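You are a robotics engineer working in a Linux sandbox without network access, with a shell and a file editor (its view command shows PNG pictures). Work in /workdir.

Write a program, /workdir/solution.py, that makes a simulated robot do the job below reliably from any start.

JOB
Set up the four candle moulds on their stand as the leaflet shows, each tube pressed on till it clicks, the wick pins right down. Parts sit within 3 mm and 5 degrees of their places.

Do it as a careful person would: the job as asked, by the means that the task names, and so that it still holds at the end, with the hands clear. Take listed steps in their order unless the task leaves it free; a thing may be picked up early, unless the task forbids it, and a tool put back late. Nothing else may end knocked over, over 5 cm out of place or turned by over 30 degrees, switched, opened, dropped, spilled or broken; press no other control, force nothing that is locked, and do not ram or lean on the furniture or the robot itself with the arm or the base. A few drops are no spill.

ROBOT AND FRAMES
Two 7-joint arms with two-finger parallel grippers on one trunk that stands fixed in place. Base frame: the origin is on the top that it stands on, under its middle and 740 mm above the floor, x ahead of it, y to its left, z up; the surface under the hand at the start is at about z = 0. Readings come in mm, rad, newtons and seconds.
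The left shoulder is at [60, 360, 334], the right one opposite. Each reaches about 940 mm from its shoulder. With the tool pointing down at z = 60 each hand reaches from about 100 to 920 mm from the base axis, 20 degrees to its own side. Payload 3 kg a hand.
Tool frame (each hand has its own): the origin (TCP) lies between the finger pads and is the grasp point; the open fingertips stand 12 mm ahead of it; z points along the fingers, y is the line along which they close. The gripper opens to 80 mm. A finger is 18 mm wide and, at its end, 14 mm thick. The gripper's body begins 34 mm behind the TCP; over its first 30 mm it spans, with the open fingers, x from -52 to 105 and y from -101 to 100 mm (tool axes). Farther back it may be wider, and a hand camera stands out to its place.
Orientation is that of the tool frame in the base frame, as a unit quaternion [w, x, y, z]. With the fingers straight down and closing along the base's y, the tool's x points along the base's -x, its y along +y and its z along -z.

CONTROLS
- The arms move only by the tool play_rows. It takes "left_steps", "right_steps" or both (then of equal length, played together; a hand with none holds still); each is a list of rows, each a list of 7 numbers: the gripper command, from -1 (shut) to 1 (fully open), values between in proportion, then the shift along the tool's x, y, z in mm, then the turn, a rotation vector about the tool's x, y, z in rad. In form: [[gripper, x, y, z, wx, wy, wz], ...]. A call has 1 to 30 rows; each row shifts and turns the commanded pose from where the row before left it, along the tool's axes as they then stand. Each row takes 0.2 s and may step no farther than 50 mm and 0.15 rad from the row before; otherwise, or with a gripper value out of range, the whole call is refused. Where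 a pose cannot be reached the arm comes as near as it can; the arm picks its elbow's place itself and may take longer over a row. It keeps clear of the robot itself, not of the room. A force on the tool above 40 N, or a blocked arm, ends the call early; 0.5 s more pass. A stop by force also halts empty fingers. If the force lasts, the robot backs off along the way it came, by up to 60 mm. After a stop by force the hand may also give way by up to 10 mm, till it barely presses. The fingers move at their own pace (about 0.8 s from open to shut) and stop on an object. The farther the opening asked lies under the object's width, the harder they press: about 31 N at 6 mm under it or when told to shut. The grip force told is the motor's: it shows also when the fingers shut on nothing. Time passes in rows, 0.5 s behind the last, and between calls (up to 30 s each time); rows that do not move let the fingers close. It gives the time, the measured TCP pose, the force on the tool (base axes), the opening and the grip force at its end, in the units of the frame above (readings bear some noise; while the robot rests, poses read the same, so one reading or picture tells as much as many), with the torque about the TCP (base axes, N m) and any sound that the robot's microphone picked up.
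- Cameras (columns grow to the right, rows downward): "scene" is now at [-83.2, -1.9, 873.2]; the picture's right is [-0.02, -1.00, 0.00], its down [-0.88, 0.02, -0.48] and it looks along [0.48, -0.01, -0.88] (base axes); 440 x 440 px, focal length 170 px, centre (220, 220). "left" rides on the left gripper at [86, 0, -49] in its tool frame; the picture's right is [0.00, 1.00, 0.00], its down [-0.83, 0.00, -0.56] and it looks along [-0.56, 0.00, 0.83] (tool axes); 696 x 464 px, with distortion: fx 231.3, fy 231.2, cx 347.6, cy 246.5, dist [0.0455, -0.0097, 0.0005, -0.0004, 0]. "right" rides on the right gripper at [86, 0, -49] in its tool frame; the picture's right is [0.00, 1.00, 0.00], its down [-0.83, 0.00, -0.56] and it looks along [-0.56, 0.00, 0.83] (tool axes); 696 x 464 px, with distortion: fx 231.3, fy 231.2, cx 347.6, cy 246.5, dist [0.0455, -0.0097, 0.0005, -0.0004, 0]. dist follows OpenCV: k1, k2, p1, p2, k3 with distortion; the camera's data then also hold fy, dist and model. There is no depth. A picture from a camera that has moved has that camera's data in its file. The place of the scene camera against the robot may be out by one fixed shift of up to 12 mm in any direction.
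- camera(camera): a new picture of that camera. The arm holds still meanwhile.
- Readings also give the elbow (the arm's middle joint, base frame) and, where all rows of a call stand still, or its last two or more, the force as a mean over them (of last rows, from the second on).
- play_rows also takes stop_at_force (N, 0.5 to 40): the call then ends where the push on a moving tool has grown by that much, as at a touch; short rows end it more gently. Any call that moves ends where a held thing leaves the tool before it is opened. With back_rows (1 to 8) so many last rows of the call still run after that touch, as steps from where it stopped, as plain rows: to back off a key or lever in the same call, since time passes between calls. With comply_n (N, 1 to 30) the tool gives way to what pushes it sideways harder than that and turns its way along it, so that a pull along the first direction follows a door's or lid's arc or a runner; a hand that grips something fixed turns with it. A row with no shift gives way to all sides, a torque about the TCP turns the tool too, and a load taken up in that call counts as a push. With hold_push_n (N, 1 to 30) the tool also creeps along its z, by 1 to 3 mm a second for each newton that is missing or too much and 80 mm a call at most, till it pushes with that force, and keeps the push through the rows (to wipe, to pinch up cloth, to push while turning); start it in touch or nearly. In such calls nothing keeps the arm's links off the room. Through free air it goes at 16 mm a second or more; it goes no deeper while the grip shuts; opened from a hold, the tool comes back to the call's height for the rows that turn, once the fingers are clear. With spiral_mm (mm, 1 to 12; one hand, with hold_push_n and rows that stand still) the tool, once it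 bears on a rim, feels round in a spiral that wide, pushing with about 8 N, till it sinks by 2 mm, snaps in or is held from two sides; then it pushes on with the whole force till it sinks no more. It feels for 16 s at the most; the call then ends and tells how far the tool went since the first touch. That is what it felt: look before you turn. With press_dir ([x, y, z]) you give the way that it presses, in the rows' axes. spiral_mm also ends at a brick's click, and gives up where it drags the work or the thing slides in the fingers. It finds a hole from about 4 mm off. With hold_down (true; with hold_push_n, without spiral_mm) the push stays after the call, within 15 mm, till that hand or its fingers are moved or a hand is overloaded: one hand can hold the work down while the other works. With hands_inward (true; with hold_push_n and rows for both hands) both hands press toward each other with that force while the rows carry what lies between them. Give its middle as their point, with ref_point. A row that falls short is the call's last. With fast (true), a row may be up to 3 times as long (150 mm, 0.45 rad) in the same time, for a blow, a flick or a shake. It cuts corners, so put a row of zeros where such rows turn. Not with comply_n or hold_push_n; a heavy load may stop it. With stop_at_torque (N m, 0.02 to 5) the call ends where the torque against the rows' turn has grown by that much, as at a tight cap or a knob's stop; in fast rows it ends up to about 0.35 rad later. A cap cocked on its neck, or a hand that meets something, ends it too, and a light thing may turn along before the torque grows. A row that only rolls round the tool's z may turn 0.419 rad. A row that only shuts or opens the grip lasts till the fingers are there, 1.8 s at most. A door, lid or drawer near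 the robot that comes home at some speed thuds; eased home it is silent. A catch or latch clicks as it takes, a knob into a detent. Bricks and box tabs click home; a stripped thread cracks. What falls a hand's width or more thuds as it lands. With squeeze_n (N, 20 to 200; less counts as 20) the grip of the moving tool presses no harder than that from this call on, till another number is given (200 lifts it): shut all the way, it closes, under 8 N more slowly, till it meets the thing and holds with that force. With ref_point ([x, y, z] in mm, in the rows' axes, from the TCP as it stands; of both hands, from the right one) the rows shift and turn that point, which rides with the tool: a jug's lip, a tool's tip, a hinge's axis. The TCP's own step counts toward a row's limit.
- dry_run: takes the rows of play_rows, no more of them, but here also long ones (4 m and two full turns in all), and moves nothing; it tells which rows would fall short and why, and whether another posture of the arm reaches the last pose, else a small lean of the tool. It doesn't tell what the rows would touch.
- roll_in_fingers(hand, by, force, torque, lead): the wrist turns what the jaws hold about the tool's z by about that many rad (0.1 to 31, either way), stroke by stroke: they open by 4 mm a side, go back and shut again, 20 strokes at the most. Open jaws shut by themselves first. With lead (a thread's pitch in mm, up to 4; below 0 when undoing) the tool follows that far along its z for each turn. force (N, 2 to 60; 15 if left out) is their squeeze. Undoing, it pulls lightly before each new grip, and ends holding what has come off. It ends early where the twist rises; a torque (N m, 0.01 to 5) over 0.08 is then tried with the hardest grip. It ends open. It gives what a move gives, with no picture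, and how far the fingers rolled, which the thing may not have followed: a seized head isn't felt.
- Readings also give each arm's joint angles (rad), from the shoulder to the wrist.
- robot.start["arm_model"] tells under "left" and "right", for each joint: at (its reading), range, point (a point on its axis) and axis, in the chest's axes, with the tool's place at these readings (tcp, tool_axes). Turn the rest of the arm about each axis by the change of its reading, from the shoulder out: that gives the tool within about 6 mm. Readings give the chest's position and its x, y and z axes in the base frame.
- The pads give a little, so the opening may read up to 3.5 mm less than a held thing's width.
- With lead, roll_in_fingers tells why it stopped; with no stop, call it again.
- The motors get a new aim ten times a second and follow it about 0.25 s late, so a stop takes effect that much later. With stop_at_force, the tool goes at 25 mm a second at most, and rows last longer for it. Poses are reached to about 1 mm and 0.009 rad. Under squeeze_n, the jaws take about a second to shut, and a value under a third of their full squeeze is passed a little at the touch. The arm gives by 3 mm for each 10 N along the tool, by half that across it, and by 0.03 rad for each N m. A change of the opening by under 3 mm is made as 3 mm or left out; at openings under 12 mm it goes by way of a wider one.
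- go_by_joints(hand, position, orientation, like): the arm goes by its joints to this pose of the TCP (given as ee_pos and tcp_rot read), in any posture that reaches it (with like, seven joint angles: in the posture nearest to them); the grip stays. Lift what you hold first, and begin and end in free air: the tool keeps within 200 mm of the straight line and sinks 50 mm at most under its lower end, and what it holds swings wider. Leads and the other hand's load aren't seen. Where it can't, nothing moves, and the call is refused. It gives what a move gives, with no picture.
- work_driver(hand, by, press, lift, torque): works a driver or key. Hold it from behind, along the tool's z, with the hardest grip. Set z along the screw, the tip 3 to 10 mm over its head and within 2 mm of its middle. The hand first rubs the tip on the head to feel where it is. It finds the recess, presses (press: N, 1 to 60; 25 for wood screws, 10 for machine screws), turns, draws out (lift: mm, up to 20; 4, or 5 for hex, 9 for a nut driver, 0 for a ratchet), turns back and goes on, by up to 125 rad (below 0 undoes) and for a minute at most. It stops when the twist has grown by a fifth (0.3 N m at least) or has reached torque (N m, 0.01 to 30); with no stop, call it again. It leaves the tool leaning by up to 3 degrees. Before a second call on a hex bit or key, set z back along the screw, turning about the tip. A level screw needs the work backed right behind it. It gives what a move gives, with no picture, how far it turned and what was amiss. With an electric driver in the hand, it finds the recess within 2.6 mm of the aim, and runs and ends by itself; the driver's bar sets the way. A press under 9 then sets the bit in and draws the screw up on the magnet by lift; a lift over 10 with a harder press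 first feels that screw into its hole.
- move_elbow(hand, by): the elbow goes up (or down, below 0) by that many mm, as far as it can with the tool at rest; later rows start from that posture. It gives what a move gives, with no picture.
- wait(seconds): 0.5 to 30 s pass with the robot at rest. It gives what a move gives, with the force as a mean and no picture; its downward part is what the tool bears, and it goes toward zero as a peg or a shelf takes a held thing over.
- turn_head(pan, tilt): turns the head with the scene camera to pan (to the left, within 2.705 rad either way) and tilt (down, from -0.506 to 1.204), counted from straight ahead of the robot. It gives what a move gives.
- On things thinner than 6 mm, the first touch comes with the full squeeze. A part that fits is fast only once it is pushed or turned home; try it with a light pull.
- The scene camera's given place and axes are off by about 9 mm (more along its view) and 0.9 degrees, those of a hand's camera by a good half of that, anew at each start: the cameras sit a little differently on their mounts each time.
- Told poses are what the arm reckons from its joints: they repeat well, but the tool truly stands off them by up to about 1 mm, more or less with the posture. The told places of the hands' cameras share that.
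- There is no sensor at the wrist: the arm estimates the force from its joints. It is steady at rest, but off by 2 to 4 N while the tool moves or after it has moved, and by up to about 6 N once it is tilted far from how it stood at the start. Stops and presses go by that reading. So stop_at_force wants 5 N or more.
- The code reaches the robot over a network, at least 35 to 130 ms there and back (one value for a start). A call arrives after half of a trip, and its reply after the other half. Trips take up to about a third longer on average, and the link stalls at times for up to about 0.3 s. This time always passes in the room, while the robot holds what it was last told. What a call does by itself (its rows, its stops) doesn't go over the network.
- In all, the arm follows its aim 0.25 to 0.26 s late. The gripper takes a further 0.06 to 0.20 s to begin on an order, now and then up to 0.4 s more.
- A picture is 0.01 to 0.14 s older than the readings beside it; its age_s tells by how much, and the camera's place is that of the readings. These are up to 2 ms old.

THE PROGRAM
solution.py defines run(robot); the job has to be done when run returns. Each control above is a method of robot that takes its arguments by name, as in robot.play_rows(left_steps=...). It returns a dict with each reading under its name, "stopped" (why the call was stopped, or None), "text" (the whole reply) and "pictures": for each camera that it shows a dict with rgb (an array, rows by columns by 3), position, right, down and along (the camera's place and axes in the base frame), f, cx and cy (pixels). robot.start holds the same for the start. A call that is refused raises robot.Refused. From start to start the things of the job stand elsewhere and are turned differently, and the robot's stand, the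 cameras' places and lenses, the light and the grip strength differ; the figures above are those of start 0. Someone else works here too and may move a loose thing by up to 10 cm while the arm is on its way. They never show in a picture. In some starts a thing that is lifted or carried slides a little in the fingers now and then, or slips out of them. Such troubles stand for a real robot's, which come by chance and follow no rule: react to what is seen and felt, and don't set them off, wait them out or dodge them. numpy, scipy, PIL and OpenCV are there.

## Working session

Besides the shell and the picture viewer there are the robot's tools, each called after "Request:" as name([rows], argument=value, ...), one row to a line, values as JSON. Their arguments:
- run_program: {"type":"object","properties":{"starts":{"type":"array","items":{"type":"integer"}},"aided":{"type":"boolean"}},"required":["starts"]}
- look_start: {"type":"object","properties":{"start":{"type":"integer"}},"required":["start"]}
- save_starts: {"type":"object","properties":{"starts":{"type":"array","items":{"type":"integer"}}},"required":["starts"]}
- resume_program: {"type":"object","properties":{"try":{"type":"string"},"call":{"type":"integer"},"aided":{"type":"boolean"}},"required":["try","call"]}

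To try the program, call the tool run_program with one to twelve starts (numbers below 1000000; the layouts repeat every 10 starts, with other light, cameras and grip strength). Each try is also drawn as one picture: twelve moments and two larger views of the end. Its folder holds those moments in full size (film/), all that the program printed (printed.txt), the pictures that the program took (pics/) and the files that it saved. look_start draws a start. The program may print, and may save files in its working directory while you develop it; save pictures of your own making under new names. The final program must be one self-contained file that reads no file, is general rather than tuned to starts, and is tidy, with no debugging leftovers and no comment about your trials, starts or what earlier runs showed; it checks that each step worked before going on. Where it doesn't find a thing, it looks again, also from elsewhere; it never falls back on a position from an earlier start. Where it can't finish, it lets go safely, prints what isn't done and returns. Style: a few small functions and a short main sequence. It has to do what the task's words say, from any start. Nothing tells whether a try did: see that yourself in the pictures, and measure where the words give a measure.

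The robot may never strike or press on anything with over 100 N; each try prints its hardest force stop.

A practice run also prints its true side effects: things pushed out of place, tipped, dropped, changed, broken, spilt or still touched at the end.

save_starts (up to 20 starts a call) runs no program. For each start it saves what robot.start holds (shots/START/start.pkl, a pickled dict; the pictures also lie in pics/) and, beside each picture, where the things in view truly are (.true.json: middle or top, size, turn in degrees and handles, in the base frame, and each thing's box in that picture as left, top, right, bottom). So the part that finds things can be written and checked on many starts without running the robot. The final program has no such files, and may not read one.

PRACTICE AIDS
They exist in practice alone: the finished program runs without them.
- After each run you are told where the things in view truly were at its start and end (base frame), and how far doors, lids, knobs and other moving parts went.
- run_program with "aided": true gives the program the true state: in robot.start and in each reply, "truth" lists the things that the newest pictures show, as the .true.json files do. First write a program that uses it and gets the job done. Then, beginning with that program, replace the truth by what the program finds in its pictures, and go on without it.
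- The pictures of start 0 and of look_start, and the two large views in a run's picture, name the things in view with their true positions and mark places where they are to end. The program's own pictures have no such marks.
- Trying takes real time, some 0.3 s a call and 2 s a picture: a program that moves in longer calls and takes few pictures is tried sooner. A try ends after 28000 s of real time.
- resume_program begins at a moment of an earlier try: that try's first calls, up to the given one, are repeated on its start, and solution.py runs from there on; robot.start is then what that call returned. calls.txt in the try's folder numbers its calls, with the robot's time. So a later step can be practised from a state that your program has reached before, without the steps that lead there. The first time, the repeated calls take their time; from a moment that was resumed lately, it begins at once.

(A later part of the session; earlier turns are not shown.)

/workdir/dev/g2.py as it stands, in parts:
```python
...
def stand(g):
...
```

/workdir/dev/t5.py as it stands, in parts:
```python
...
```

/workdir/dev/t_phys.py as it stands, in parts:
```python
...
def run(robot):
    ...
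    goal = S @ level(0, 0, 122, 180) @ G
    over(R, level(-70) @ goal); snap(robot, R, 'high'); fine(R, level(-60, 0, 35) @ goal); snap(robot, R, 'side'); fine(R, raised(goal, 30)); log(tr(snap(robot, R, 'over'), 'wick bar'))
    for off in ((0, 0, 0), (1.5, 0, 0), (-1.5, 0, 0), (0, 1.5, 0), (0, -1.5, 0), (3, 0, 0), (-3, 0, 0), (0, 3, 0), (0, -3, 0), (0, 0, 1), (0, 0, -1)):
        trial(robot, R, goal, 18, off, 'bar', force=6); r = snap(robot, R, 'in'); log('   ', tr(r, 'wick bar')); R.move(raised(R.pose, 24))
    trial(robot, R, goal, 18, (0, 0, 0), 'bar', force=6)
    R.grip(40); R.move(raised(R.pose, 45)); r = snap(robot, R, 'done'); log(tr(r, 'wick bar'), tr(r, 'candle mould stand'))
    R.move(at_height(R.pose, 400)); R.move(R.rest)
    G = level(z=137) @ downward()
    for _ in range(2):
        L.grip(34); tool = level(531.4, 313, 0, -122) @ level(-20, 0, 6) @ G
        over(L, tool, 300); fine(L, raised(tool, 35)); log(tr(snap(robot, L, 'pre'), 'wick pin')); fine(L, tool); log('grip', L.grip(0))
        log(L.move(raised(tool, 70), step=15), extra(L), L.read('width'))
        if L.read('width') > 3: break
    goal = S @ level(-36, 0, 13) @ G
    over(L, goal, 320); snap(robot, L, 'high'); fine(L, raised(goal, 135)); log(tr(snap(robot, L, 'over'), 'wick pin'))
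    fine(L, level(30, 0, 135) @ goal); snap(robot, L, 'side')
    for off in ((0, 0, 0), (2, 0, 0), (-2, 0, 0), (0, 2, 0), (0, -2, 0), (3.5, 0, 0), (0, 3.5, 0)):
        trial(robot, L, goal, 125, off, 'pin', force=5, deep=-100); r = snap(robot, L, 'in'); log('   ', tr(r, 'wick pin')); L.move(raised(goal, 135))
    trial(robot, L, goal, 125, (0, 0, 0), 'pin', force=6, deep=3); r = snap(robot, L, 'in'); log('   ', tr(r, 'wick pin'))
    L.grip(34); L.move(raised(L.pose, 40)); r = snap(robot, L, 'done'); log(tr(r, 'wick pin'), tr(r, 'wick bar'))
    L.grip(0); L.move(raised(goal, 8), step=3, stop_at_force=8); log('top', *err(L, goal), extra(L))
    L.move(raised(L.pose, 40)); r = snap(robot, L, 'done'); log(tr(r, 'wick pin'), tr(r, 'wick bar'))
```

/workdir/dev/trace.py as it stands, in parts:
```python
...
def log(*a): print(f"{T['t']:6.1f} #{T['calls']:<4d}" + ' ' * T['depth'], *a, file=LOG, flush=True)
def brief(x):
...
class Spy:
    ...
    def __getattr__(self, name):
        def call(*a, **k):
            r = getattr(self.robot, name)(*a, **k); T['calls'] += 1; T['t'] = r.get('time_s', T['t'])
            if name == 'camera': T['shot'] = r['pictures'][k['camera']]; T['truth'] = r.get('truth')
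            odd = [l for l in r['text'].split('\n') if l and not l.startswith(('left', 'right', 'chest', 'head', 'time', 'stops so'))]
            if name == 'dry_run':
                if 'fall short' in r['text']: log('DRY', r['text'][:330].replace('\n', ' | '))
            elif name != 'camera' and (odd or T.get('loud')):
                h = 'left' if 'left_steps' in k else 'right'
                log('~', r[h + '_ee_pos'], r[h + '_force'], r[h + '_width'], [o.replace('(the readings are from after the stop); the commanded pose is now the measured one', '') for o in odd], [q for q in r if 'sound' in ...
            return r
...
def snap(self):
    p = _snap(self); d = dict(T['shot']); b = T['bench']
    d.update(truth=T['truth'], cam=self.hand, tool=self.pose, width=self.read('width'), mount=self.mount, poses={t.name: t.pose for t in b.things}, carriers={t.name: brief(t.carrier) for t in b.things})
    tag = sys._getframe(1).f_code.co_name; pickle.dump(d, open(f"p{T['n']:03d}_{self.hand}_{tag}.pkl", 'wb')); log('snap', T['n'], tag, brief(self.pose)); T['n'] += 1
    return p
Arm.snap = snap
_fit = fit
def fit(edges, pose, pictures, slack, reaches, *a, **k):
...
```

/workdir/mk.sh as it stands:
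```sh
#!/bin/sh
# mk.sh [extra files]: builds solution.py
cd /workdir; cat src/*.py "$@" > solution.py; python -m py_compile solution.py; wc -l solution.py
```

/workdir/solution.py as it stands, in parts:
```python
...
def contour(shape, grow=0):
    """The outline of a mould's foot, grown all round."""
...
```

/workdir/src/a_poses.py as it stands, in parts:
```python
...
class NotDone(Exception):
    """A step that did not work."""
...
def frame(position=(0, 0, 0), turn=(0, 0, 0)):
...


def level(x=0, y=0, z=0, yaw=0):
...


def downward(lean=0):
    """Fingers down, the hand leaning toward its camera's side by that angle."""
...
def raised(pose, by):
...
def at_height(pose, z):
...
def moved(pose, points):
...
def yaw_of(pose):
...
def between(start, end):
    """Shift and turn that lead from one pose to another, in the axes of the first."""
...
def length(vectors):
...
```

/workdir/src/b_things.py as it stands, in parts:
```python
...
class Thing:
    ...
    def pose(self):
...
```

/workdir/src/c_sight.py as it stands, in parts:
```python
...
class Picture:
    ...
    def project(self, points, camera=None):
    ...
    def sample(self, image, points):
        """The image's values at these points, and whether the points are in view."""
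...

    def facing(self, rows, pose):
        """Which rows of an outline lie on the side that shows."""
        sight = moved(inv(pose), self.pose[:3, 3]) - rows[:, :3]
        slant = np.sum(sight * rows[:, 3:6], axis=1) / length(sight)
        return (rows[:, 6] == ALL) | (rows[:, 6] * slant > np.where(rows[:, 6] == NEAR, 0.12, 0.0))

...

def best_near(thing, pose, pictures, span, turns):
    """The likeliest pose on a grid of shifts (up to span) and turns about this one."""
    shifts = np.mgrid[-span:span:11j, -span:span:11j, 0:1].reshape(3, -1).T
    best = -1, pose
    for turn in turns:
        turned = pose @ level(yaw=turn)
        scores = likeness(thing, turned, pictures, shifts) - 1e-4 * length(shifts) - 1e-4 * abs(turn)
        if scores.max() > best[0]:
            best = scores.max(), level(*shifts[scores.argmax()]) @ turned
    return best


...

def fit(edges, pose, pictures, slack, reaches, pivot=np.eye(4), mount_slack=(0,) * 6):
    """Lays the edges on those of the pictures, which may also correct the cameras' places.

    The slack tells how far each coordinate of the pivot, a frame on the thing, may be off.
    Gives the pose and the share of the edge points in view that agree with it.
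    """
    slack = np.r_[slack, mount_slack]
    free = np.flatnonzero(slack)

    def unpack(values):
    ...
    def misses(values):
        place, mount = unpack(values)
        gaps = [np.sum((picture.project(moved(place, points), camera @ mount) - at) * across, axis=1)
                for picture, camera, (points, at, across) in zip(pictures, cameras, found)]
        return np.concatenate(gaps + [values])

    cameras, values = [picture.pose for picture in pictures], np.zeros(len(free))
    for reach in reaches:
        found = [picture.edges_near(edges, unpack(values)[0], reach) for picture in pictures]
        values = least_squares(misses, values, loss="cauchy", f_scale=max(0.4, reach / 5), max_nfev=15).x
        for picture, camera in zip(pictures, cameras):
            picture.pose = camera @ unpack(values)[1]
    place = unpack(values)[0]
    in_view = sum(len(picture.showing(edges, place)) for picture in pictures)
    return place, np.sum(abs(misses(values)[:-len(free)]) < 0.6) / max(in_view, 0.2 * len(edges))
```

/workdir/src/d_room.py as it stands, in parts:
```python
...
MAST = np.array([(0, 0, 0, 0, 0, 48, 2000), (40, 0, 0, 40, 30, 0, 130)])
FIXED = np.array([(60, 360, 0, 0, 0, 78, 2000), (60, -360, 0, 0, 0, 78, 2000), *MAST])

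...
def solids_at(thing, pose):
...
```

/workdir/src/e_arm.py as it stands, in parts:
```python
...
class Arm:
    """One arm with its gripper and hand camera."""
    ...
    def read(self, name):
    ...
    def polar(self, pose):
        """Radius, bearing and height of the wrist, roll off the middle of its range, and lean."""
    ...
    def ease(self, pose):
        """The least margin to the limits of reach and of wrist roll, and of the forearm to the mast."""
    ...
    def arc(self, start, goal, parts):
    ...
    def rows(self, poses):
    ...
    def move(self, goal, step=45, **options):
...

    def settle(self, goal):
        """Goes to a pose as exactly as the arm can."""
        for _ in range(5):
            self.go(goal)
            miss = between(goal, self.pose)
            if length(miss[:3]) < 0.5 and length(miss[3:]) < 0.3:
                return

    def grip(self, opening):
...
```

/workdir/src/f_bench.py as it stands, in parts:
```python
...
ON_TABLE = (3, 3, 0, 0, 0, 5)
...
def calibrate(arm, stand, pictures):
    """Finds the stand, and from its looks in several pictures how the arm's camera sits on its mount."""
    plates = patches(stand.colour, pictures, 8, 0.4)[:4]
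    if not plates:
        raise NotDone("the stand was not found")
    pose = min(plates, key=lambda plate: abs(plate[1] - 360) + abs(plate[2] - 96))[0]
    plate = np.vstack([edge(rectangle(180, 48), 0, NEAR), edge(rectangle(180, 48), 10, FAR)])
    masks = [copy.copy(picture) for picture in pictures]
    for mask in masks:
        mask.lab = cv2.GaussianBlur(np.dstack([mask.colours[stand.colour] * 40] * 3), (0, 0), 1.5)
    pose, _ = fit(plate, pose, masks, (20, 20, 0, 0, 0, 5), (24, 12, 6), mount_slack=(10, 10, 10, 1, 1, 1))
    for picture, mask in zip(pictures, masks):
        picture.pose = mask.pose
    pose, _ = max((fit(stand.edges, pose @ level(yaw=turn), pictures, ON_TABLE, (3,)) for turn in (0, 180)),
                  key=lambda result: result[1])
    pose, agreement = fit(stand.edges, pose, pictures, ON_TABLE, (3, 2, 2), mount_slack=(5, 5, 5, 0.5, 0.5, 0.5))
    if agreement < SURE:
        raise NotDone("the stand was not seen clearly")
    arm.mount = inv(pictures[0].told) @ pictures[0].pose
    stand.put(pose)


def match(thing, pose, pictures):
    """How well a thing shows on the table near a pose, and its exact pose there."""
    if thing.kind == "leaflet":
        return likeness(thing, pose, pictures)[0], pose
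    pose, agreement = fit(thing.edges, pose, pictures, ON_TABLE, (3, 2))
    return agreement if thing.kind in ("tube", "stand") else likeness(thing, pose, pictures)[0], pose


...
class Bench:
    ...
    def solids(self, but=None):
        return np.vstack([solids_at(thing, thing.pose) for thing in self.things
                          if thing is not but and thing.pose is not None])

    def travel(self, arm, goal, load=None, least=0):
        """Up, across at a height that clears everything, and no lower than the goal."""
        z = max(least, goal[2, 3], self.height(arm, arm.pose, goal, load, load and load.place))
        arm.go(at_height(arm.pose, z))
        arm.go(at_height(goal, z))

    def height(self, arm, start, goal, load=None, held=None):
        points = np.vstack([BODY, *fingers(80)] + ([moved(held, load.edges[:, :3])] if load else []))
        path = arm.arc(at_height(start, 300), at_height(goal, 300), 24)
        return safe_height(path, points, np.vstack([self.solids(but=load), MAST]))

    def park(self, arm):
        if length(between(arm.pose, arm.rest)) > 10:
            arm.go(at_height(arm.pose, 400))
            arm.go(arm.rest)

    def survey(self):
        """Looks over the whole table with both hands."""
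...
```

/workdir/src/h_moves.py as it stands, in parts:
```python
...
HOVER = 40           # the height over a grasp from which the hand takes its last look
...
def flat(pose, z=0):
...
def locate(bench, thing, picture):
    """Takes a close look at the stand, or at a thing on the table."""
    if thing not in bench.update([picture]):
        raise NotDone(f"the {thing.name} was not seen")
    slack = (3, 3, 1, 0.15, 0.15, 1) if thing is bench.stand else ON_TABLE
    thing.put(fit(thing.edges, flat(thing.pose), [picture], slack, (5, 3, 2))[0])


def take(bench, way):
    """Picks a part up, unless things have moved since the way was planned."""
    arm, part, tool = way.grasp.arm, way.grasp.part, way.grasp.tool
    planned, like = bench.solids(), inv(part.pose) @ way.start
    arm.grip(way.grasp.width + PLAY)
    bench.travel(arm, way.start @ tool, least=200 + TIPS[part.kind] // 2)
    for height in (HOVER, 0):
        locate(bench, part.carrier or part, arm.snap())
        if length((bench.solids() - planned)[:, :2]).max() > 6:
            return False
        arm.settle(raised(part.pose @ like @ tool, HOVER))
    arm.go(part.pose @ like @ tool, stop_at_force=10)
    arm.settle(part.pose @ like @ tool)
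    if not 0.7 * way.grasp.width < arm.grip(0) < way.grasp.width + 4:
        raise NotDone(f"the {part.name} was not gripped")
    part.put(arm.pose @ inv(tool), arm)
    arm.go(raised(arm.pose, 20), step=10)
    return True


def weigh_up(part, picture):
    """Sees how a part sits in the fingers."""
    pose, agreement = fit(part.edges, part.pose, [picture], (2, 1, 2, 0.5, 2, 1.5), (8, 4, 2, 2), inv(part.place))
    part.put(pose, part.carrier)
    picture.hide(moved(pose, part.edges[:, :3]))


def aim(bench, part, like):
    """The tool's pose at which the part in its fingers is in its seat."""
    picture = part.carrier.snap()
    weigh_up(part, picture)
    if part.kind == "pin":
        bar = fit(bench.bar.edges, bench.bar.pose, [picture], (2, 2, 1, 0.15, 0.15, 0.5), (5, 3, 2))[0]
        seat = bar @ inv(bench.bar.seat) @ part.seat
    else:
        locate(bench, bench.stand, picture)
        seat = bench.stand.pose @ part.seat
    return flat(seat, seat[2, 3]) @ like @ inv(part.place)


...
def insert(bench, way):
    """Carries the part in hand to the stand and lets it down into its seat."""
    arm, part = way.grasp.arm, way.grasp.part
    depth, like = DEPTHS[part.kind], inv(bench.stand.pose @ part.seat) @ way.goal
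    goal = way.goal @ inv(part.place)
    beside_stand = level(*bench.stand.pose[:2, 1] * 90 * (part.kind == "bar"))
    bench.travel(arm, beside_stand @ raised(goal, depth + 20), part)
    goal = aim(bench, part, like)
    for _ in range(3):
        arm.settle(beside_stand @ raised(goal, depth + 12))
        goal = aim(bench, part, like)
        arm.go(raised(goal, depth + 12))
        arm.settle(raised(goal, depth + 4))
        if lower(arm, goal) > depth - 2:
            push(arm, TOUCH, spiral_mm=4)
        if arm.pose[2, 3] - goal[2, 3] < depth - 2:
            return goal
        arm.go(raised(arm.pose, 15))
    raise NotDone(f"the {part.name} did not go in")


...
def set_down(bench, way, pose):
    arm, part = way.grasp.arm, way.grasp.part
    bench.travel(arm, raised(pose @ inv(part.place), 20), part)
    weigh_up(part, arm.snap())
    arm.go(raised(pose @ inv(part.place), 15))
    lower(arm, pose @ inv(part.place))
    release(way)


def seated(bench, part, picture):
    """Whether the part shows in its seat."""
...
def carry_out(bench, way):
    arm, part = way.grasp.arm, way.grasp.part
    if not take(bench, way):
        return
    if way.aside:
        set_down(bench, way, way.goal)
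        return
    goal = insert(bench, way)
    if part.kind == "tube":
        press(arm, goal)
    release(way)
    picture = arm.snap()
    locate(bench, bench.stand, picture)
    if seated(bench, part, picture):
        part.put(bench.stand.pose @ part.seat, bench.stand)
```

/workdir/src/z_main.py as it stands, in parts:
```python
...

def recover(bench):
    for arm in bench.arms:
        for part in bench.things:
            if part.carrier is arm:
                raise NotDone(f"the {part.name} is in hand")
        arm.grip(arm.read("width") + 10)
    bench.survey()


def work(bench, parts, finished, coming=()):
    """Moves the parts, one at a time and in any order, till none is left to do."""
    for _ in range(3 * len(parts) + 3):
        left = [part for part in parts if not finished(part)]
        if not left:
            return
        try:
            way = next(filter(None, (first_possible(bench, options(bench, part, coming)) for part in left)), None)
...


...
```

View /workdir/v/m1.png

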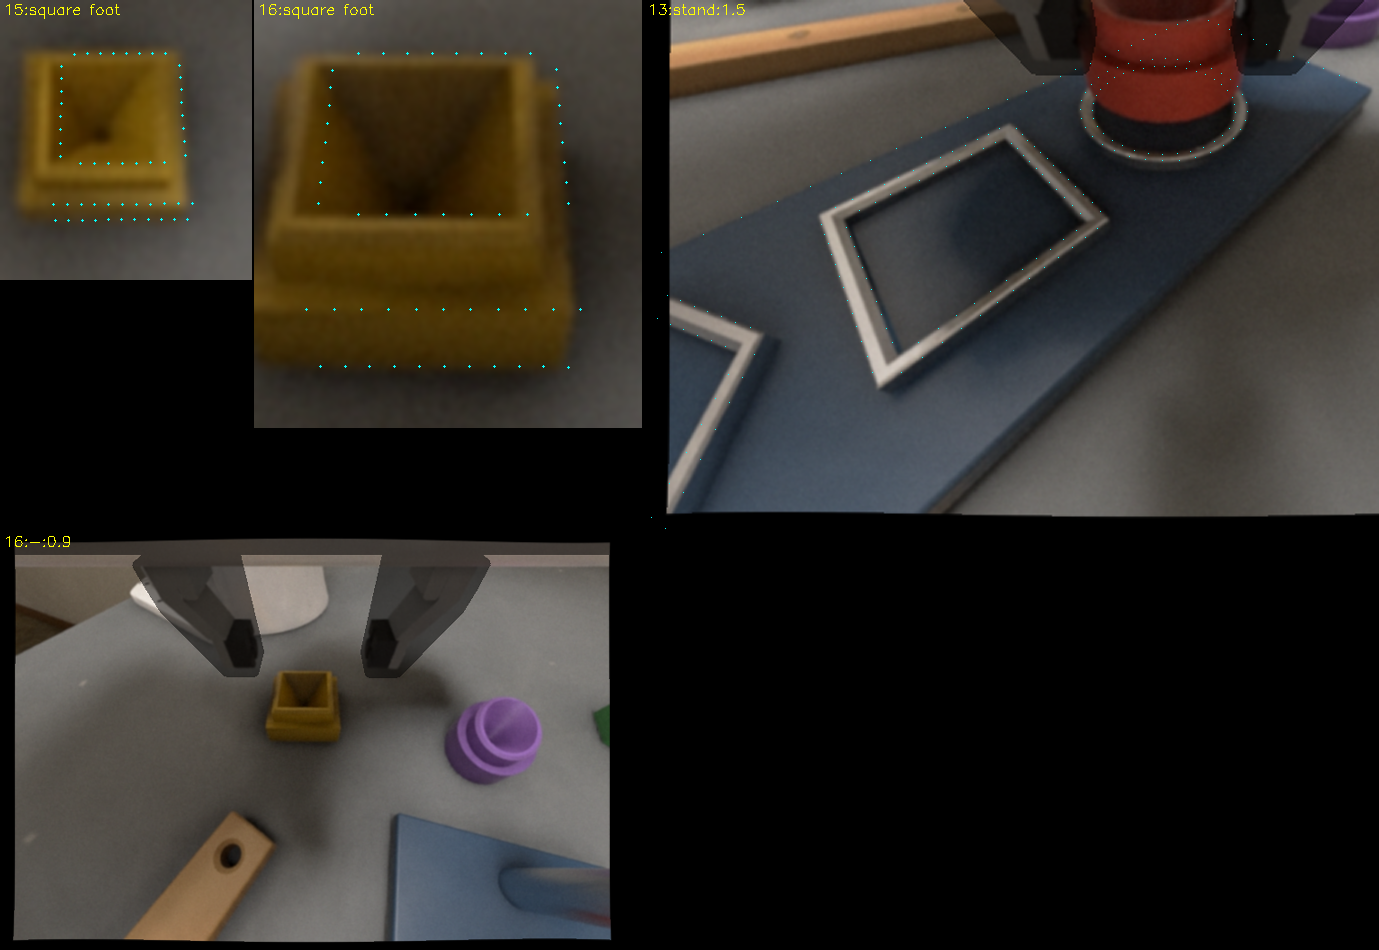

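View /workdir/v/m.png

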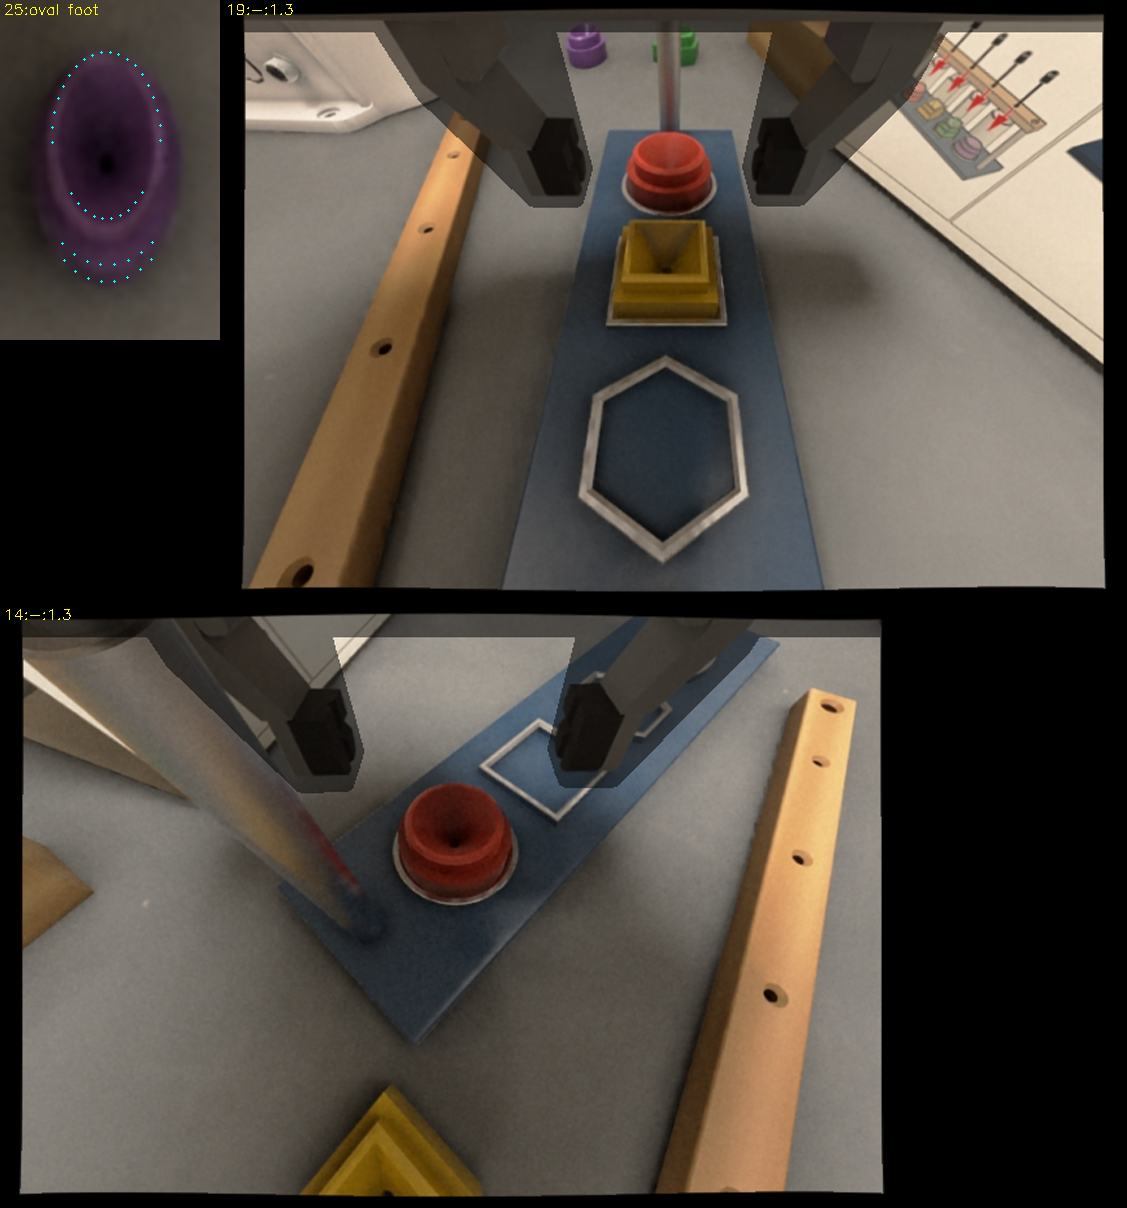

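```bash
cd /workdir; cat > dev/p1.py <<'E'
np.set_printoptions(precision=2, suppress=True, linewidth=200)
def run(robot):
    R = Arm(robot, 'right'); R.opening = 53.85
    print(R.pose[:3, 3], yaw_of(R.pose), R.polar(R.pose), R.read('joint angles'), R.read('elbow'))
    goal = level(253.6, 397.4, 60.4, 78.2) @ downward(10)
    print(robot.dry_run(right_steps=R.rows(R.arc(R.pose, goal, 4)))['text'][:600])
    print(R.move(goal), between(goal, R.pose), R.read('joint angles'), R.read('elbow'), R.read('force'), R.reading['text'][-300:])
    print(R.move(goal), between(goal, R.pose), R.read('joint angles'))
    print(R.move(goal), between(goal, R.pose), R.read('joint angles'))
    for z in (200, 300, 350, 400):
        print(z, R.ease(at_height(goal, z)), robot.dry_run(right_steps=R.rows(R.arc(R.pose, at_height(goal, z), 3)))['text'][:200])
E
./mk.sh dev/p1.py
```

```text
908 solution.py
```

Request:
resume_program(try="009_start1", call=161)

```text
start 1: the program ran to its end; ended at 212 s after 8 calls; force stops 0; side effects: none; picture: runs/010_start1/film.png
truly, at the start (base frame, mm): candle mould stand middle [301.0, 39.0, 70.0], turned -98.0 degrees; round foot middle [363.0, 272.0, 13.0], turned -105.0 degrees; hexagonal foot middle [352.0, 385.0, 13.0], turned -109.0 degrees; wick pin middle [471.0, 410.0, 77.0], turned -87.0 degrees; wick pin middle [473.0, 370.0, 77.0], turned -88.0 degrees; wick pin middle [475.0, 330.0, 77.0], turned -87.0 degrees; wick pin middle [477.0, 290.0, 77.0], turned -87.0 degrees; round tube middle [146.0, -242.0, 40.0], turned -71.0 degrees; square tube middle [452.0, -275.0, 40.0], turned -98.0 degrees; hexagonal tube middle [276.0, -227.0, 40.0], turned -103.0 degrees; oval tube middle [365.0, -220.0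, 40.0], turned -113.0 degrees; leaflet middle [588.0, 21.0, 133.0], turned -76.0 degrees; pin block middle [473.0, 349.0, 25.0], turned -87.0 degrees
truly, at the end (base frame, mm): candle mould stand middle [301.0, 39.0, 70.0], turned -98.0 degrees; round foot middle [316.0, 147.0, 24.0], turned -173.0 degrees; hexagonal foot middle [296.0, 4.0, 24.0], turned 142.0 degrees; oval foot middle [255.0, 397.0, 13.0], turned -107.0 degrees; wick pin middle [471.0, 410.0, 77.0], turned -87.0 degrees; wick pin middle [473.0, 370.0, 77.0], turned -88.0 degrees; wick pin middle [475.0, 330.0, 77.0], turned -87.0 degrees; wick pin middle [477.0, 290.0, 77.0], turned -87.0 degrees; round tube middle [146.0, -242.0, 40.0], turned -71.0 degrees; square tube middle [452.0, -275.0, 40.0], turned -98.0 degrees; hexagonal tube middle [276.0, -227.0, 40.0], turned -103.0 degrees; oval tube middle [365.0, -220.0, 40.0], turned -113.0 degrees; pin block middle [473.0, 349.0, 25.0], turned -87.0 degrees
[255.  398.2 237.7] 71.44632412614455 [746.95  75.83 110.58 -49.38   0.19  -9.89  -0.02] [1.253, 0.754, 0.099, 1.239, -0.101, 0.979, 0.122] [137.9, -95.0, 508.1]
right hand would fall short: row 4 (row 4: the arm would meet the robot's body; short by 44.0 mm and 0.035 rad; no clear posture reaches the last pose from here; it does with the tool turned by [0.436, 0.279, 0.07] rad about the base axes)
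True [ -7.77  -0.3  -46.66   0.25  -0.12   1.79] [0.956, 1.005, 0.524, 1.269, -0.574, 0.831, 0.257] [201.9, -87.2, 442.7] [-0.2, 0.2, -0.8] ght hand out of reach, approached as far as the arm can: row 4 (row 4: the arm would meet the robot's body; short by 44.0 mm and 0.035 rad)
right joints allow a turn about the tool's z of: [0.698, 0.0]
chest position: [0.1, -0.2, 334.1]
chest axes: [[1.0, 0.0, 0.0], [0.0, 1.0, 0.0], [0.0, 0.0, 1.0]]
True [ -7.9   -0.28 -46.84   0.25  -0.12   1.79] [0.956, 1.005, 0.524, 1.269, -0.574, 0.829, 0.257]
True [ -7.9   -0.28 -46.84   0.25  -0.12   1.79] [0.956, 1.005, 0.524, 1.269, -0.574, 0.829, 0.257]
200 44.65673087430082 every row is in reach
300 26.340640287813244 every row is in reach
350 11.941062979781123 right hand would fall short: row 3 (row 3: the arm would meet the other arm; short by 42.0 mm and 0.0 rad; no clear posture reaches the last pose from here; it does with the tool turned by [0.209, 0.1
400 -5.687270415097714 right hand would fall short: row 3 (row 3: the arm would meet the other arm; short by 91.0 mm and 0.0 rad; no clear posture reaches the last pose from here; it does with the tool turned by [0.262, -0.
```

```bash
cd /workdir; cat > src/b_things.py <<'E'
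# ---------------------------------------------------------------- the parts of the set

# Per mould: colour, place along the stand, and the turn after which it looks the same.
MOULDS = {"round": ("red", -108, 15), "square": ("yellow", -36, 90),
          "hexagonal": ("green", 36, 60), "oval": ("purple", 108, 180)}
FOOTPRINTS = {"round": (0, 0, 25), "square": (22, 22, 0), "hexagonal": (3.5, 0, 23), "oval": (8, 0, 20)}
POSTS, BLOCK_HOLES = (-162, 162), (-60, -20, 20, 60)
# Per kind of part: the fingertips' height on it, its seat's height, and how deep it goes into its guide.
TIPS = {"foot": 7, "tube": 59, "bar": 3, "pin": 126}
SEATS = {"foot": 11, "tube": 26.3, "bar": 122, "pin": 13}
DEPTHS = {"foot": 4.6, "tube": 10.7, "bar": 18, "pin": 123}
# An edge shows while the cosine between its outward normal and the way to the camera is in such a range.
NEAR, FAR, ALL = (0.12, 1), (-1, 0.05), (-1, 1)


def ellipse(a, b, count=36):
    """A contour: rows of a point and its outward normal."""
    t = (np.arange(count) + 0.5) * 2 * np.pi / count
    normals = np.c_[b * np.cos(t), a * np.sin(t)]
    return np.c_[a * np.cos(t), b * np.sin(t), normals / length(normals)[:, None]]


def polygon(corners, spacing):
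    rows = []
    for a, b in zip(corners, np.roll(corners, -1, axis=0)):
        count = max(5, int(length(b - a) / spacing))
        normal = np.array([b[1] - a[1], a[0] - b[0]]) / length(b - a)
        rows += [[*(a + (b - a) * (k + 1) / (count + 1)), *normal] for k in range(count)]
    return np.array(rows)


def rectangle(a, b, spacing=8):
    return polygon(np.array([[a, -b], [a, b], [-a, b], [-a, -b]], float), spacing)


def mould(shape, grow=0):
    """The contour of a mould's foot, grown all round."""
    if shape == "square":
        return rectangle(22 + grow, 22 + grow, 4)
    if shape == "hexagonal":
        t = np.radians(np.arange(0, 360, 60))
        return polygon((23 + grow) / np.cos(np.pi / 6) * np.c_[np.cos(t), np.sin(t)], 4)
    a, b = (25, 25) if shape == "round" else (28, 20)
    return ellipse(a + grow, b + grow)


def edge(contour, z, side=ALL, bright=0, x=0):
    """Rows of point, normal, side that shows, and whether the inside (1) or outside (-1) is brighter."""
    points = np.insert(contour[:, :2] + (x, 0), 2, z, axis=1)
    return np.c_[points, np.insert(contour[:, 2:], 2, 0, axis=1), np.tile((*side, bright), (len(contour), 1))]


def slab(contour, bottom, top):
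    """The outline of an upright prism."""
    return [edge(contour, bottom, NEAR), edge(contour, top, FAR)]


class Thing:
    """What a thing looks like and the room it takes, with its origin in the middle of its underside.

    Its colour ends at its outline; its edges are the outline and its other lines.
    Its solids are upright prisms with rounded corners: x, y, half length, half width, radius, top.
    It stands on the table or rides with a carrier: the stand, the pin block or an arm.
    """

    def __init__(self, name, colour, turn, outline, lines, solids, slot=0):
        self.name, self.kind, self.colour, self.turn = name, name.split()[-1], colour, turn
        self.outline, self.edges = np.vstack(outline), np.vstack(outline + lines)
        self.outline[:, 8] = 1
        self.solids = np.array(solids, float)
        self.seat = level(slot, 0, SEATS.get(self.kind, 0))
        self.carrier = self.place = None

    @property
    def pose(self):
        if self.carrier is None:
            return self.place
        return None if self.carrier.pose is None else self.carrier.pose @ self.place

    def put(self, pose, carrier=None):
        self.carrier, self.place = carrier, inv(carrier.pose) @ pose if carrier else pose


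def make_stand():
    rims = [edge(mould(shape, grow), z, ALL, bright, x) for shape, (_, x, _) in MOULDS.items()
            for grow, z, bright in ((4.6, 15.6, 1), (0.65, 14.5, -1))]
    posts = [(x, 0, 0, 0, radius, z) for x in POSTS for radius, z in ((7, 122), (4, 140))]
    return Thing("stand", "blue", 360, slab(rectangle(180, 48), 0, 10), rims, [(0, 0, 180, 48, 0, 10)] + posts)


def make_foot(shape):
    colour, slot, turn = MOULDS[shape]
    outline = [edge(mould(shape), 0, NEAR), edge(mould(shape), 15.3, (-0.3, 0.12)),
               edge(mould(shape, -5.8), 26, (-1, -0.45))]
    lines = [edge(mould(shape), 15.3, NEAR), edge(mould(shape, -7.5), 26, (-0.3, 1))]
    return Thing(f"{shape} foot", colour, turn, outline, lines, [(0, 0, *FOOTPRINTS[shape], 26)], slot)


def make_tube(shape):
    colour, slot, turn = MOULDS[shape]
    outline = [edge(mould(shape, -0.8), 0, NEAR), edge(mould(shape, -0.8) * (1, 1, -1, -1), 12, (-1, -0.12))]
    lines = [edge(mould(shape, -1.1), 80, ALL, 1), edge(mould(shape, -4.1), 80, ALL, -1)]
    return Thing(f"{shape} tube", colour, turn, outline, lines, [(0, 0, *FOOTPRINTS[shape], 80)], slot)


def make_bar():
    holes = [edge(ellipse(4.5, 4.5, 12), 14, x=x) for _, x, _ in MOULDS.values()]
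    holes += [edge(ellipse(6.7, 6.7, 12), 14, x=x) for x in POSTS]
    return Thing("wick bar", "wood", 180, slab(rectangle(176, 13), 0, 14), holes, [(0, 0, 176, 13, 0, 14)])


def make_pin(shape):
    shaft = [edge(np.array([[0, 2.5, 0, 1], [0, -2.5, 0, -1]]), z) for z in range(4, 100, 4)]
    return Thing(f"{shape} mould's pin", "black", 15, slab(ellipse(8, 8, 24), 123, 141),
                 [edge(ellipse(2.5, 2.5, 16), 0, NEAR)] + shaft, [(0, 0, 0, 0, 8, 141)], MOULDS[shape][1])


def make_block():
    top = rectangle(80, 25)
    return Thing("pin block", "wood", 180, slab(top, 0, 50), [edge(top, 50, NEAR)], [(0, 0, 80, 25, 0, 50)])


def make_leaflet():
    board, slope = edge(rectangle(210, 149, 20), 0), frame((0, -22.5, 135.5), (60, 0, 0))
    board[:, :3], board[:, 3:6] = moved(slope, board[:, :3]), board[:, 3:6] @ slope[:3, :3].T
    steps = [(0, (y + 100) / 2, 212, (100 - y) / 2, 0, 200 + 1.74 * y) for y in range(-100, 50, 15)]
    return Thing("leaflet", "white", 360, [board], [], steps)


E
python - <<'E'
p='/workdir/src/c_sight.py'; s=open(p).read()
a=s.index('    def facing'); b=s.index('def best_near')
s=s[:a]+'''    def facing(self, edges, pose):
        """Which of the edges lie on the side that shows."""
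        sight = moved(inv(pose), self.pose[:3, 3]) - edges[:, :3]
        slant = np.sum(sight * edges[:, 3:6], axis=1) / length(sight)
        return (edges[:, 6] <= slant) & (slant <= edges[:, 7])

    def showing(self, edges, pose):
        return edges[self.facing(edges, pose) & self.sample(self.clear, moved(pose, edges[:, :3]))[1]]

    def edges_near(self, edges, pose, reach, colour=None):
        """Model points, the edge (of one colour, or any) within reach of each in pixels, and the way across it."""
        edges = self.showing(edges, pose)
        if not len(edges):
            return np.zeros((0, 3)), np.zeros((0, 2)), np.zeros((0, 2))
        at = self.project(moved(pose, edges[:, :3]))
        along = self.project(moved(pose, edges[:, :3] + 0.1 * np.cross((0, 0, 1), edges[:, 3:6]))) - at
        along /= length(along)[:, None] + 1e-12
        across = along[:, ::-1] * (-1, 1)
        offsets = np.arange(-reach - 1, reach + 1.1, 0.5)
        lines = at[:, None] + offsets[:, None] * across[:, None]
        image = cv2.GaussianBlur(40 * self.colours[colour], (0, 0), 1.2) if colour else self.lab
        profile = sum(cv2.remap(image, np.float32(lines + k * along[:, None]), None, cv2.INTER_CUBIC)
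                      for k in (-1, 0, 1)) / 3
        slope = np.atleast_3d(profile[:, 2:] - profile[:, :-2])
        strength = np.where(edges[:, 8:] != 0, -edges[:, 8:] * slope[..., 0], length(slope * (1, 1.5, 1.5)))
        before, middle, after = strength[:, :-2], strength[:, 1:-1], strength[:, 2:]
        peaks = (middle >= before) & (middle > after) & (middle > (3 if colour else 1.2))
        best = np.argmax(peaks * middle * np.exp(-(offsets[2:-2] / reach) ** 2), axis=1)
        exact = offsets[2:-2] + 0.25 * (before - after) / np.minimum(before - 2 * middle + after, -1e-6)
        found = peaks.any(axis=1)
        offset = exact[np.arange(len(best)), best]
        return edges[found, :3], (at + offset[:, None] * across)[found], across[found]


def likeness(thing, pose, pictures, shifts=np.zeros((1, 3))):
    """From 0 to 1: how well the thing's colour ends where it would, at the pose plus each shift."""
    total, count = np.zeros((2, len(shifts)))
    for picture in pictures:
        outline = thing.outline[picture.facing(thing.outline, pose)]
        margin = outline[:, 3:6] * (8 if thing.kind == "leaflet" else 4)
        (inside, seen), (outside, seen_too) = (
            picture.sample(picture.colours[thing.colour], moved(pose, outline[:, :3] + out) + shifts[:, None])
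            for out in (-margin, margin))
        total += np.sum(np.clip(inside - outside, 0, 1) * (seen & seen_too), axis=1)
        count += np.sum(seen & seen_too, axis=1)
    return total / np.maximum(count, 0.15 * len(thing.outline))


'''+s[b:]
s=s.replace('def fit(edges, pose, pictures, slack, reaches, pivot=np.eye(4), mount_slack=(0,) * 6):','def fit(edges, pose, pictures, slack, reaches, colour=None, pivot=np.eye(4), mount_slack=(0,) * 6):')
s=s.replace('picture.edges_near(edges, unpack(values)[0], reach)','picture.edges_near(edges, unpack(values)[0], reach, colour)')
s=s.replace('< 0.6) / max','< 0.7) / max')
s=s.rstrip('\n')+'''


def refine(thing, pose, pictures, slack, reach=6, **options):
    """Fits a thing roughly by its colour, then exactly by all its edges."""
    pose, _ = fit(thing.outline, pose, pictures, slack, (reach, reach / 2), thing.colour, **options)
    return fit(thing.edges, pose, pictures, slack, (3, 2, 2), **options)


'''
open(p,'w').write(s)

p='/workdir/src/f_bench.py'; s=open(p).read()
a=s.index('    plate = np.vstack'); b=s.index('    pose, _ = max((fit(stand')
s=s[:a]+'''    pose, _ = fit(stand.outline, pose, pictures, (20, 20, 0, 0, 0, 5), (24, 12, 6), stand.colour,
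                  mount_slack=(10, 10, 10, 1, 1, 1))
'''+s[b:]
s=s.replace('pose, agreement = fit(thing.edges, pose, pictures, ON_TABLE, (3, 2))','pose, agreement = refine(thing, pose, pictures, ON_TABLE)')
open(p,'w').write(s)
E
sed -i '/^import copy/d' src/a_poses.py; export OMP_NUM_THREADS=1 OPENBLAS_NUM_THREADS=1; cp dev/layouts.pkl /tmp/l.pkl; python dev/t5.py > /tmp/a & python dev/t3.py; wait; cat /tmp/a
```

```text
1868
round foot       43 like [0.84 1.   1.  ] edge [0.49 0.59 0.79] | false like [0. 0. 0.] edge [0.17 0.29 0.33]
square foot      35 like [0.72 0.86 1.  ] edge [0.56 0.68 0.88] | false like [0. 0. 0.] edge [0.15 0.31 0.39]
hexagonal foot   16 like [0.99 1.   1.  ] edge [0.62 0.7  0.87] | false like [0. 0. 0.] edge [0.1  0.31 0.33]
oval foot        16 like [1. 1. 1.] edge [0.74 0.78 0.92] | false like [0. 0. 0.] edge [0.07 0.28 0.32]
round tube       22 like [0.   0.   0.49] edge [0.89 0.9  0.99] | false like [0. 0. 0.] edge [0.05 0.1  0.14]
square tube      24 like [0.   0.   0.12] edge [0.84 0.85 0.97] | false like [0. 0. 0.] edge [0.03 0.1  0.11]
hexagonal tube   60 like [0.   0.   0.47] edge [0.86 0.92 0.98] | false like [0. 0. 0.] edge [0.05 0.15 0.27]
oval tube        52 like [0.   0.   0.21] edge [0.73 0.82 0.96] | false like [0. 0. 0.] edge [0.06 0.1  0.2 ]
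wick bar         80 like [0.96 0.98 1.  ] edge [0.42 0.45 0.58] | false like [0.   0.   0.69] edge [0.11 0.25 0.44]
pin block        19 like [0.9  0.96 0.99] edge [0.81 0.89 0.99] | false like [0.   0.   0.01] edge [0.22 0.34 0.5 ]
stand            149 like [0.82 0.85 0.92] edge [0.68 0.79 0.9 ] | false like [0.04 0.11 0.69] edge [0.08 0.15 0.37]
0 1.1 10.3; 1 0.7 10.8; 2 0.7 9.7; 3 0.5 8.7; 4 0.8 9.8; 5 0.6 8.8; 6 0.7 9.8; 7 0.7 8.4; 8 0.7 9.9; 9 0.8 8.3; 11 0.7 10.2; 16 0.7 9.1; 
stand            score min 0.53 med 0.85 err [0.87 0.97 1.29] yaw [0.33 0.37 0.45] worst 5.0
leaflet          score min 0.93 med 0.96 err [5.  5.1 6.4] yaw [1. 1. 1.] worst 7.0
pin block        score min 0.90 med 0.94 err [1.52 2.06 2.1 ] yaw [0.39 0.54 0.54] worst 9.0
wick bar         score min 0.96 med 0.99 err [1.13 1.43 1.5 ] yaw [0.38 0.48 0.57] worst 5.0
round foot       score min 0.79 med 0.90 err [1.31 1.52 1.54] yaw [0. 0. 0.] worst 5.0
square foot      score min 0.88 med 0.93 err [1.6  1.72 2.22] yaw [0.56 0.61 0.62] worst 9.0
hexagonal foot   score min 0.86 med 0.96 err [1.68 1.83 1.97] yaw [0.55 0.56 0.81] worst 5.0
oval foot        score min 0.89 med 0.99 err [1.52 1.73 1.92] yaw [2.27 2.33 2.55] worst 5.0
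round tube       score min 0.51 med 0.72 err [1.92 2.34 2.51] yaw [0. 0. 0.] worst 7.0
square tube      score min 0.60 med 0.76 err [1.89 1.93 1.97] yaw [0.41 0.45 0.48] worst 3.0
hexagonal tube   score min 0.66 med 0.83 err [1.52 1.6  1.65] yaw [0.36 0.39 0.53] worst 16.0
oval tube        score min 0.54 med 0.79 err [1.37 1.6  1.86] yaw [0.78 0.78 1.14] worst 7.0
```

```bash
cd /workdir; python - <<'E'
p='/workdir/src/f_bench.py'; s=open(p).read()
a=s.index('    def travel'); b=s.index('    def height')
s=s[:a]+'''    def travel(self, arm, goal, least=0):
        """Up, and across to over the goal at a height that clears everything."""
        load = self.load(arm)
        z = max(least, self.height(arm, arm.pose, goal, load, load and load.place))
        arm.go(at_height(arm.pose, z))
        arm.go(at_height(goal, z))

    def load(self, arm):
        return next((thing for thing in self.things if thing.carrier is arm), None)

'''+s[b:]
s=s.replace('''            arm.go(at_height(arm.pose, 400))
            arm.go(arm.rest)
''','''            self.travel(arm, arm.rest, least=400 if self.leaflet.pose is None else 260)
            arm.go(arm.rest)
''')
s=s.replace('''        return np.vstack([solids_at(thing, thing.pose) for thing in self.things
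                          if thing is not but and thing.pose is not None])
''','''        return np.vstack([MAST, *(solids_at(thing, thing.pose) for thing in self.things
                                  if thing is not but and thing.pose is not None)])
''').replace("np.vstack([self.solids(but=load), MAST])","self.solids(but=load)")
open(p,'w').write(s)
p='/workdir/src/d_room.py'; s=open(p).read()
s=s.replace("FIXED = np.array([(60, 360, 0, 0, 0, 78, 2000), (60, -360, 0, 0, 0, 78, 2000), *MAST])","ARM_BASES = np.array([(60, y, 0, 0, 0, 82, 2000) for y in (-360, 360)])")
open(p,'w').write(s)
p='/workdir/src/g_plan.py'; s=open(p).read()
s=s.replace("FIXED","ARM_BASES")
open(p,'w').write(s)

p='/workdir/src/h_moves.py'; s=open(p).read()
s=s.replace("thing.put(fit(thing.edges, flat(thing.pose), [picture], slack, (5, 3, 2))[0])","thing.put(refine(thing, flat(thing.pose), [picture], slack)[0])")
s=s.replace('''    for height in (HOVER, 0):
        locate(bench, part.carrier or part, arm.snap())
        if length((bench.solids() - planned)[:, :2]).max() > 6:
            return False
        arm.settle(raised(part.pose @ like @ tool, HOVER))
    arm.go(part.pose @ like @ tool, stop_at_force=10)
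    arm.settle(part.pose @ like @ tool)
''','''    for _ in range(2):
        locate(bench, part.carrier or part, arm.snap())
        if length((bench.solids() - planned)[:, :2]).max() > 6:
            return False
        arm.go(raised(part.pose @ like @ tool, HOVER))
    arm.go(part.pose @ like @ tool, stop_at_force=10)
    arm.settle(part.pose @ like @ tool, 0.8)
''')
s=s.replace("fit(part.edges, part.pose, [picture], (2, 1, 2, 0.5, 2, 1.5), (8, 4, 2, 2), inv(part.place))","refine(part, part.pose, [picture], (2, 1, 2, 0.5, 2, 1.5), 12, pivot=inv(part.place))")
s=s.replace("fit(bench.bar.edges, bench.bar.pose, [picture], (2, 2, 1, 0.15, 0.15, 0.5), (5, 3, 2))[0]","refine(bench.bar, bench.bar.pose, [picture], (2, 2, 1, 0.15, 0.15, 0.5))[0]")
s=s.replace("bench.travel(arm, beside_stand @ raised(goal, depth + 20), part)","bench.travel(arm, beside_stand @ goal, least=goal[2, 3] + depth + 20)")
s=s.replace("arm.settle(beside_stand @ raised(goal, depth + 12))","arm.go(beside_stand @ raised(goal, depth + 12))")
s=s.replace("bench.travel(arm, raised(pose @ inv(part.place), 20), part)","bench.travel(arm, pose @ inv(part.place), least=TIPS[part.kind] + 40)")
s=s.replace('''    picture = arm.snap()
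    locate(bench, bench.stand, picture)
    if seated(bench, part, picture):
        part.put(bench.stand.pose @ part.seat, bench.stand)
''','''    part.put(bench.stand.pose @ part.seat, bench.stand)
    picture = arm.snap()
    locate(bench, bench.stand, picture)
    seated(bench, part, picture)
''')
open(p,'w').write(s)

p='/workdir/src/e_arm.py'; s=open(p).read()
s=s.replace('''    def settle(self, goal):
        """Goes to a pose as exactly as the arm can."""''','''    def settle(self, goal, within=0.5):
        """Goes to a pose, and again till it is there closely enough."""''').replace("if length(miss[:3]) < 0.5 and length(miss[3:]) < 0.3:","if length(miss[:3]) < within and length(miss[3:]) < 0.8 * within:")
open(p,'w').write(s)

p='/workdir/src/z_main.py'; s=open(p).read()
a=s.index('def recover'); b=s.index('def work')
s=s[:a]+'''def recover(bench):
    for arm in bench.arms:
        part = bench.load(arm)
        if part and arm.read("width") > 8:
            raise NotDone(f"the {part.name} is in hand")
        if part:
            part.put(None)
        arm.grip(arm.read("width") + 10)
    bench.survey()
    for thing in bench.things:
        if thing.pose is None:
            raise NotDone(f"the {thing.name} was not found")


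'''+s[b:]
open(p,'w').write(s)

p='/workdir/dev/trace.py'; s=open(p).read()
a=s.index('_fit = fit'); b=s.index('_init = ')
s=s[:a]+'''FITS = open('fits.pkl', 'wb')
def spy_fit(f0):
    def g(x, pose, pictures, *a, **k):
        r = f0(x, pose, pictures, *a, **k); f = sys._getframe(1); who = f.f_code.co_name
        if who not in ('match', 'calibrate', '<genexpr>', 'refine'):
            th = x if isinstance(x, Thing) else f.f_locals.get('thing') or f.f_locals.get('part'); name = th.name.replace('stand', 'candle mould stand') if th else ''
            tr = [(t['centre'], t['yaw'], t['tilt'], t['foot_top_z'][0]) for t in T['truth'] or [] if t['name'] == name or (name.endswith('pin') and t['name'] == 'wick pin' and length(np.array(t['centre'][:2]) - r[0][:2, 3]) < 15)]
            log(f"fit{T['n'] - 1}", who, th and th.name, between(pose, r[0]), f'agree {r[1]:.2f}', brief(r[0]), *tr)
            pickle.dump((T['n'] - 1, name, getattr(x, 'edges', x), r[0]), FITS); FITS.flush()
        return r
    return g
fit, refine = spy_fit(fit), spy_fit(refine)
_go = Arm.go
def go(self, goal, **k):
    try: _go(self, goal, **k)
    except NotDone: log('GO FAILED', self.hand, brief(goal), between(goal, self.pose), self.read('joint angles'), self.read('force'), [l for l in self.reading['text'].split('\\n') if 'reach' in l]); raise
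    if sys._getframe(1).f_code.co_name == 'settle': T.setdefault('miss', []).append(between(goal, self.pose))
Arm.go = go
_settle = Arm.settle
def settle(self, *a):
    T['miss'] = []; _settle(self, *a); log('settle', *(f'{length(m[:3]):.1f}/{length(m[3:]):.1f}' for m in T['miss']))
Arm.settle = settle
'''+s[b:]
s=s.replace("tag = sys._getframe(1).f_code.co_name; pickle.dump(d, open(f\"p{T['n']:03d}_{self.hand}_{tag}.pkl\", 'wb')); log('snap', T['n'], tag, brief(self.pose)); T['n'] += 1","tag = sys._getframe(1).f_code.co_name; pickle.dump(d, open(f\"p{T['n']:03d}_{self.hand}_{tag}.pkl\", 'wb')); T['n'] += 1")
s=s.replace("""[o.replace('(the readings are from after the stop); the commanded pose is now the measured one', '') for o in odd], [q for q in r if 'sound' in q or 'hear' in q])""","""*[o.split('(the readings')[0].split('; the commanded')[0].replace('the force on the tool changed by as much as was asked', 'touch') for o in odd])""")
open(p,'w').write(s)
E
./mk.sh dev/trace.py
```

```text
995 solution.py
```

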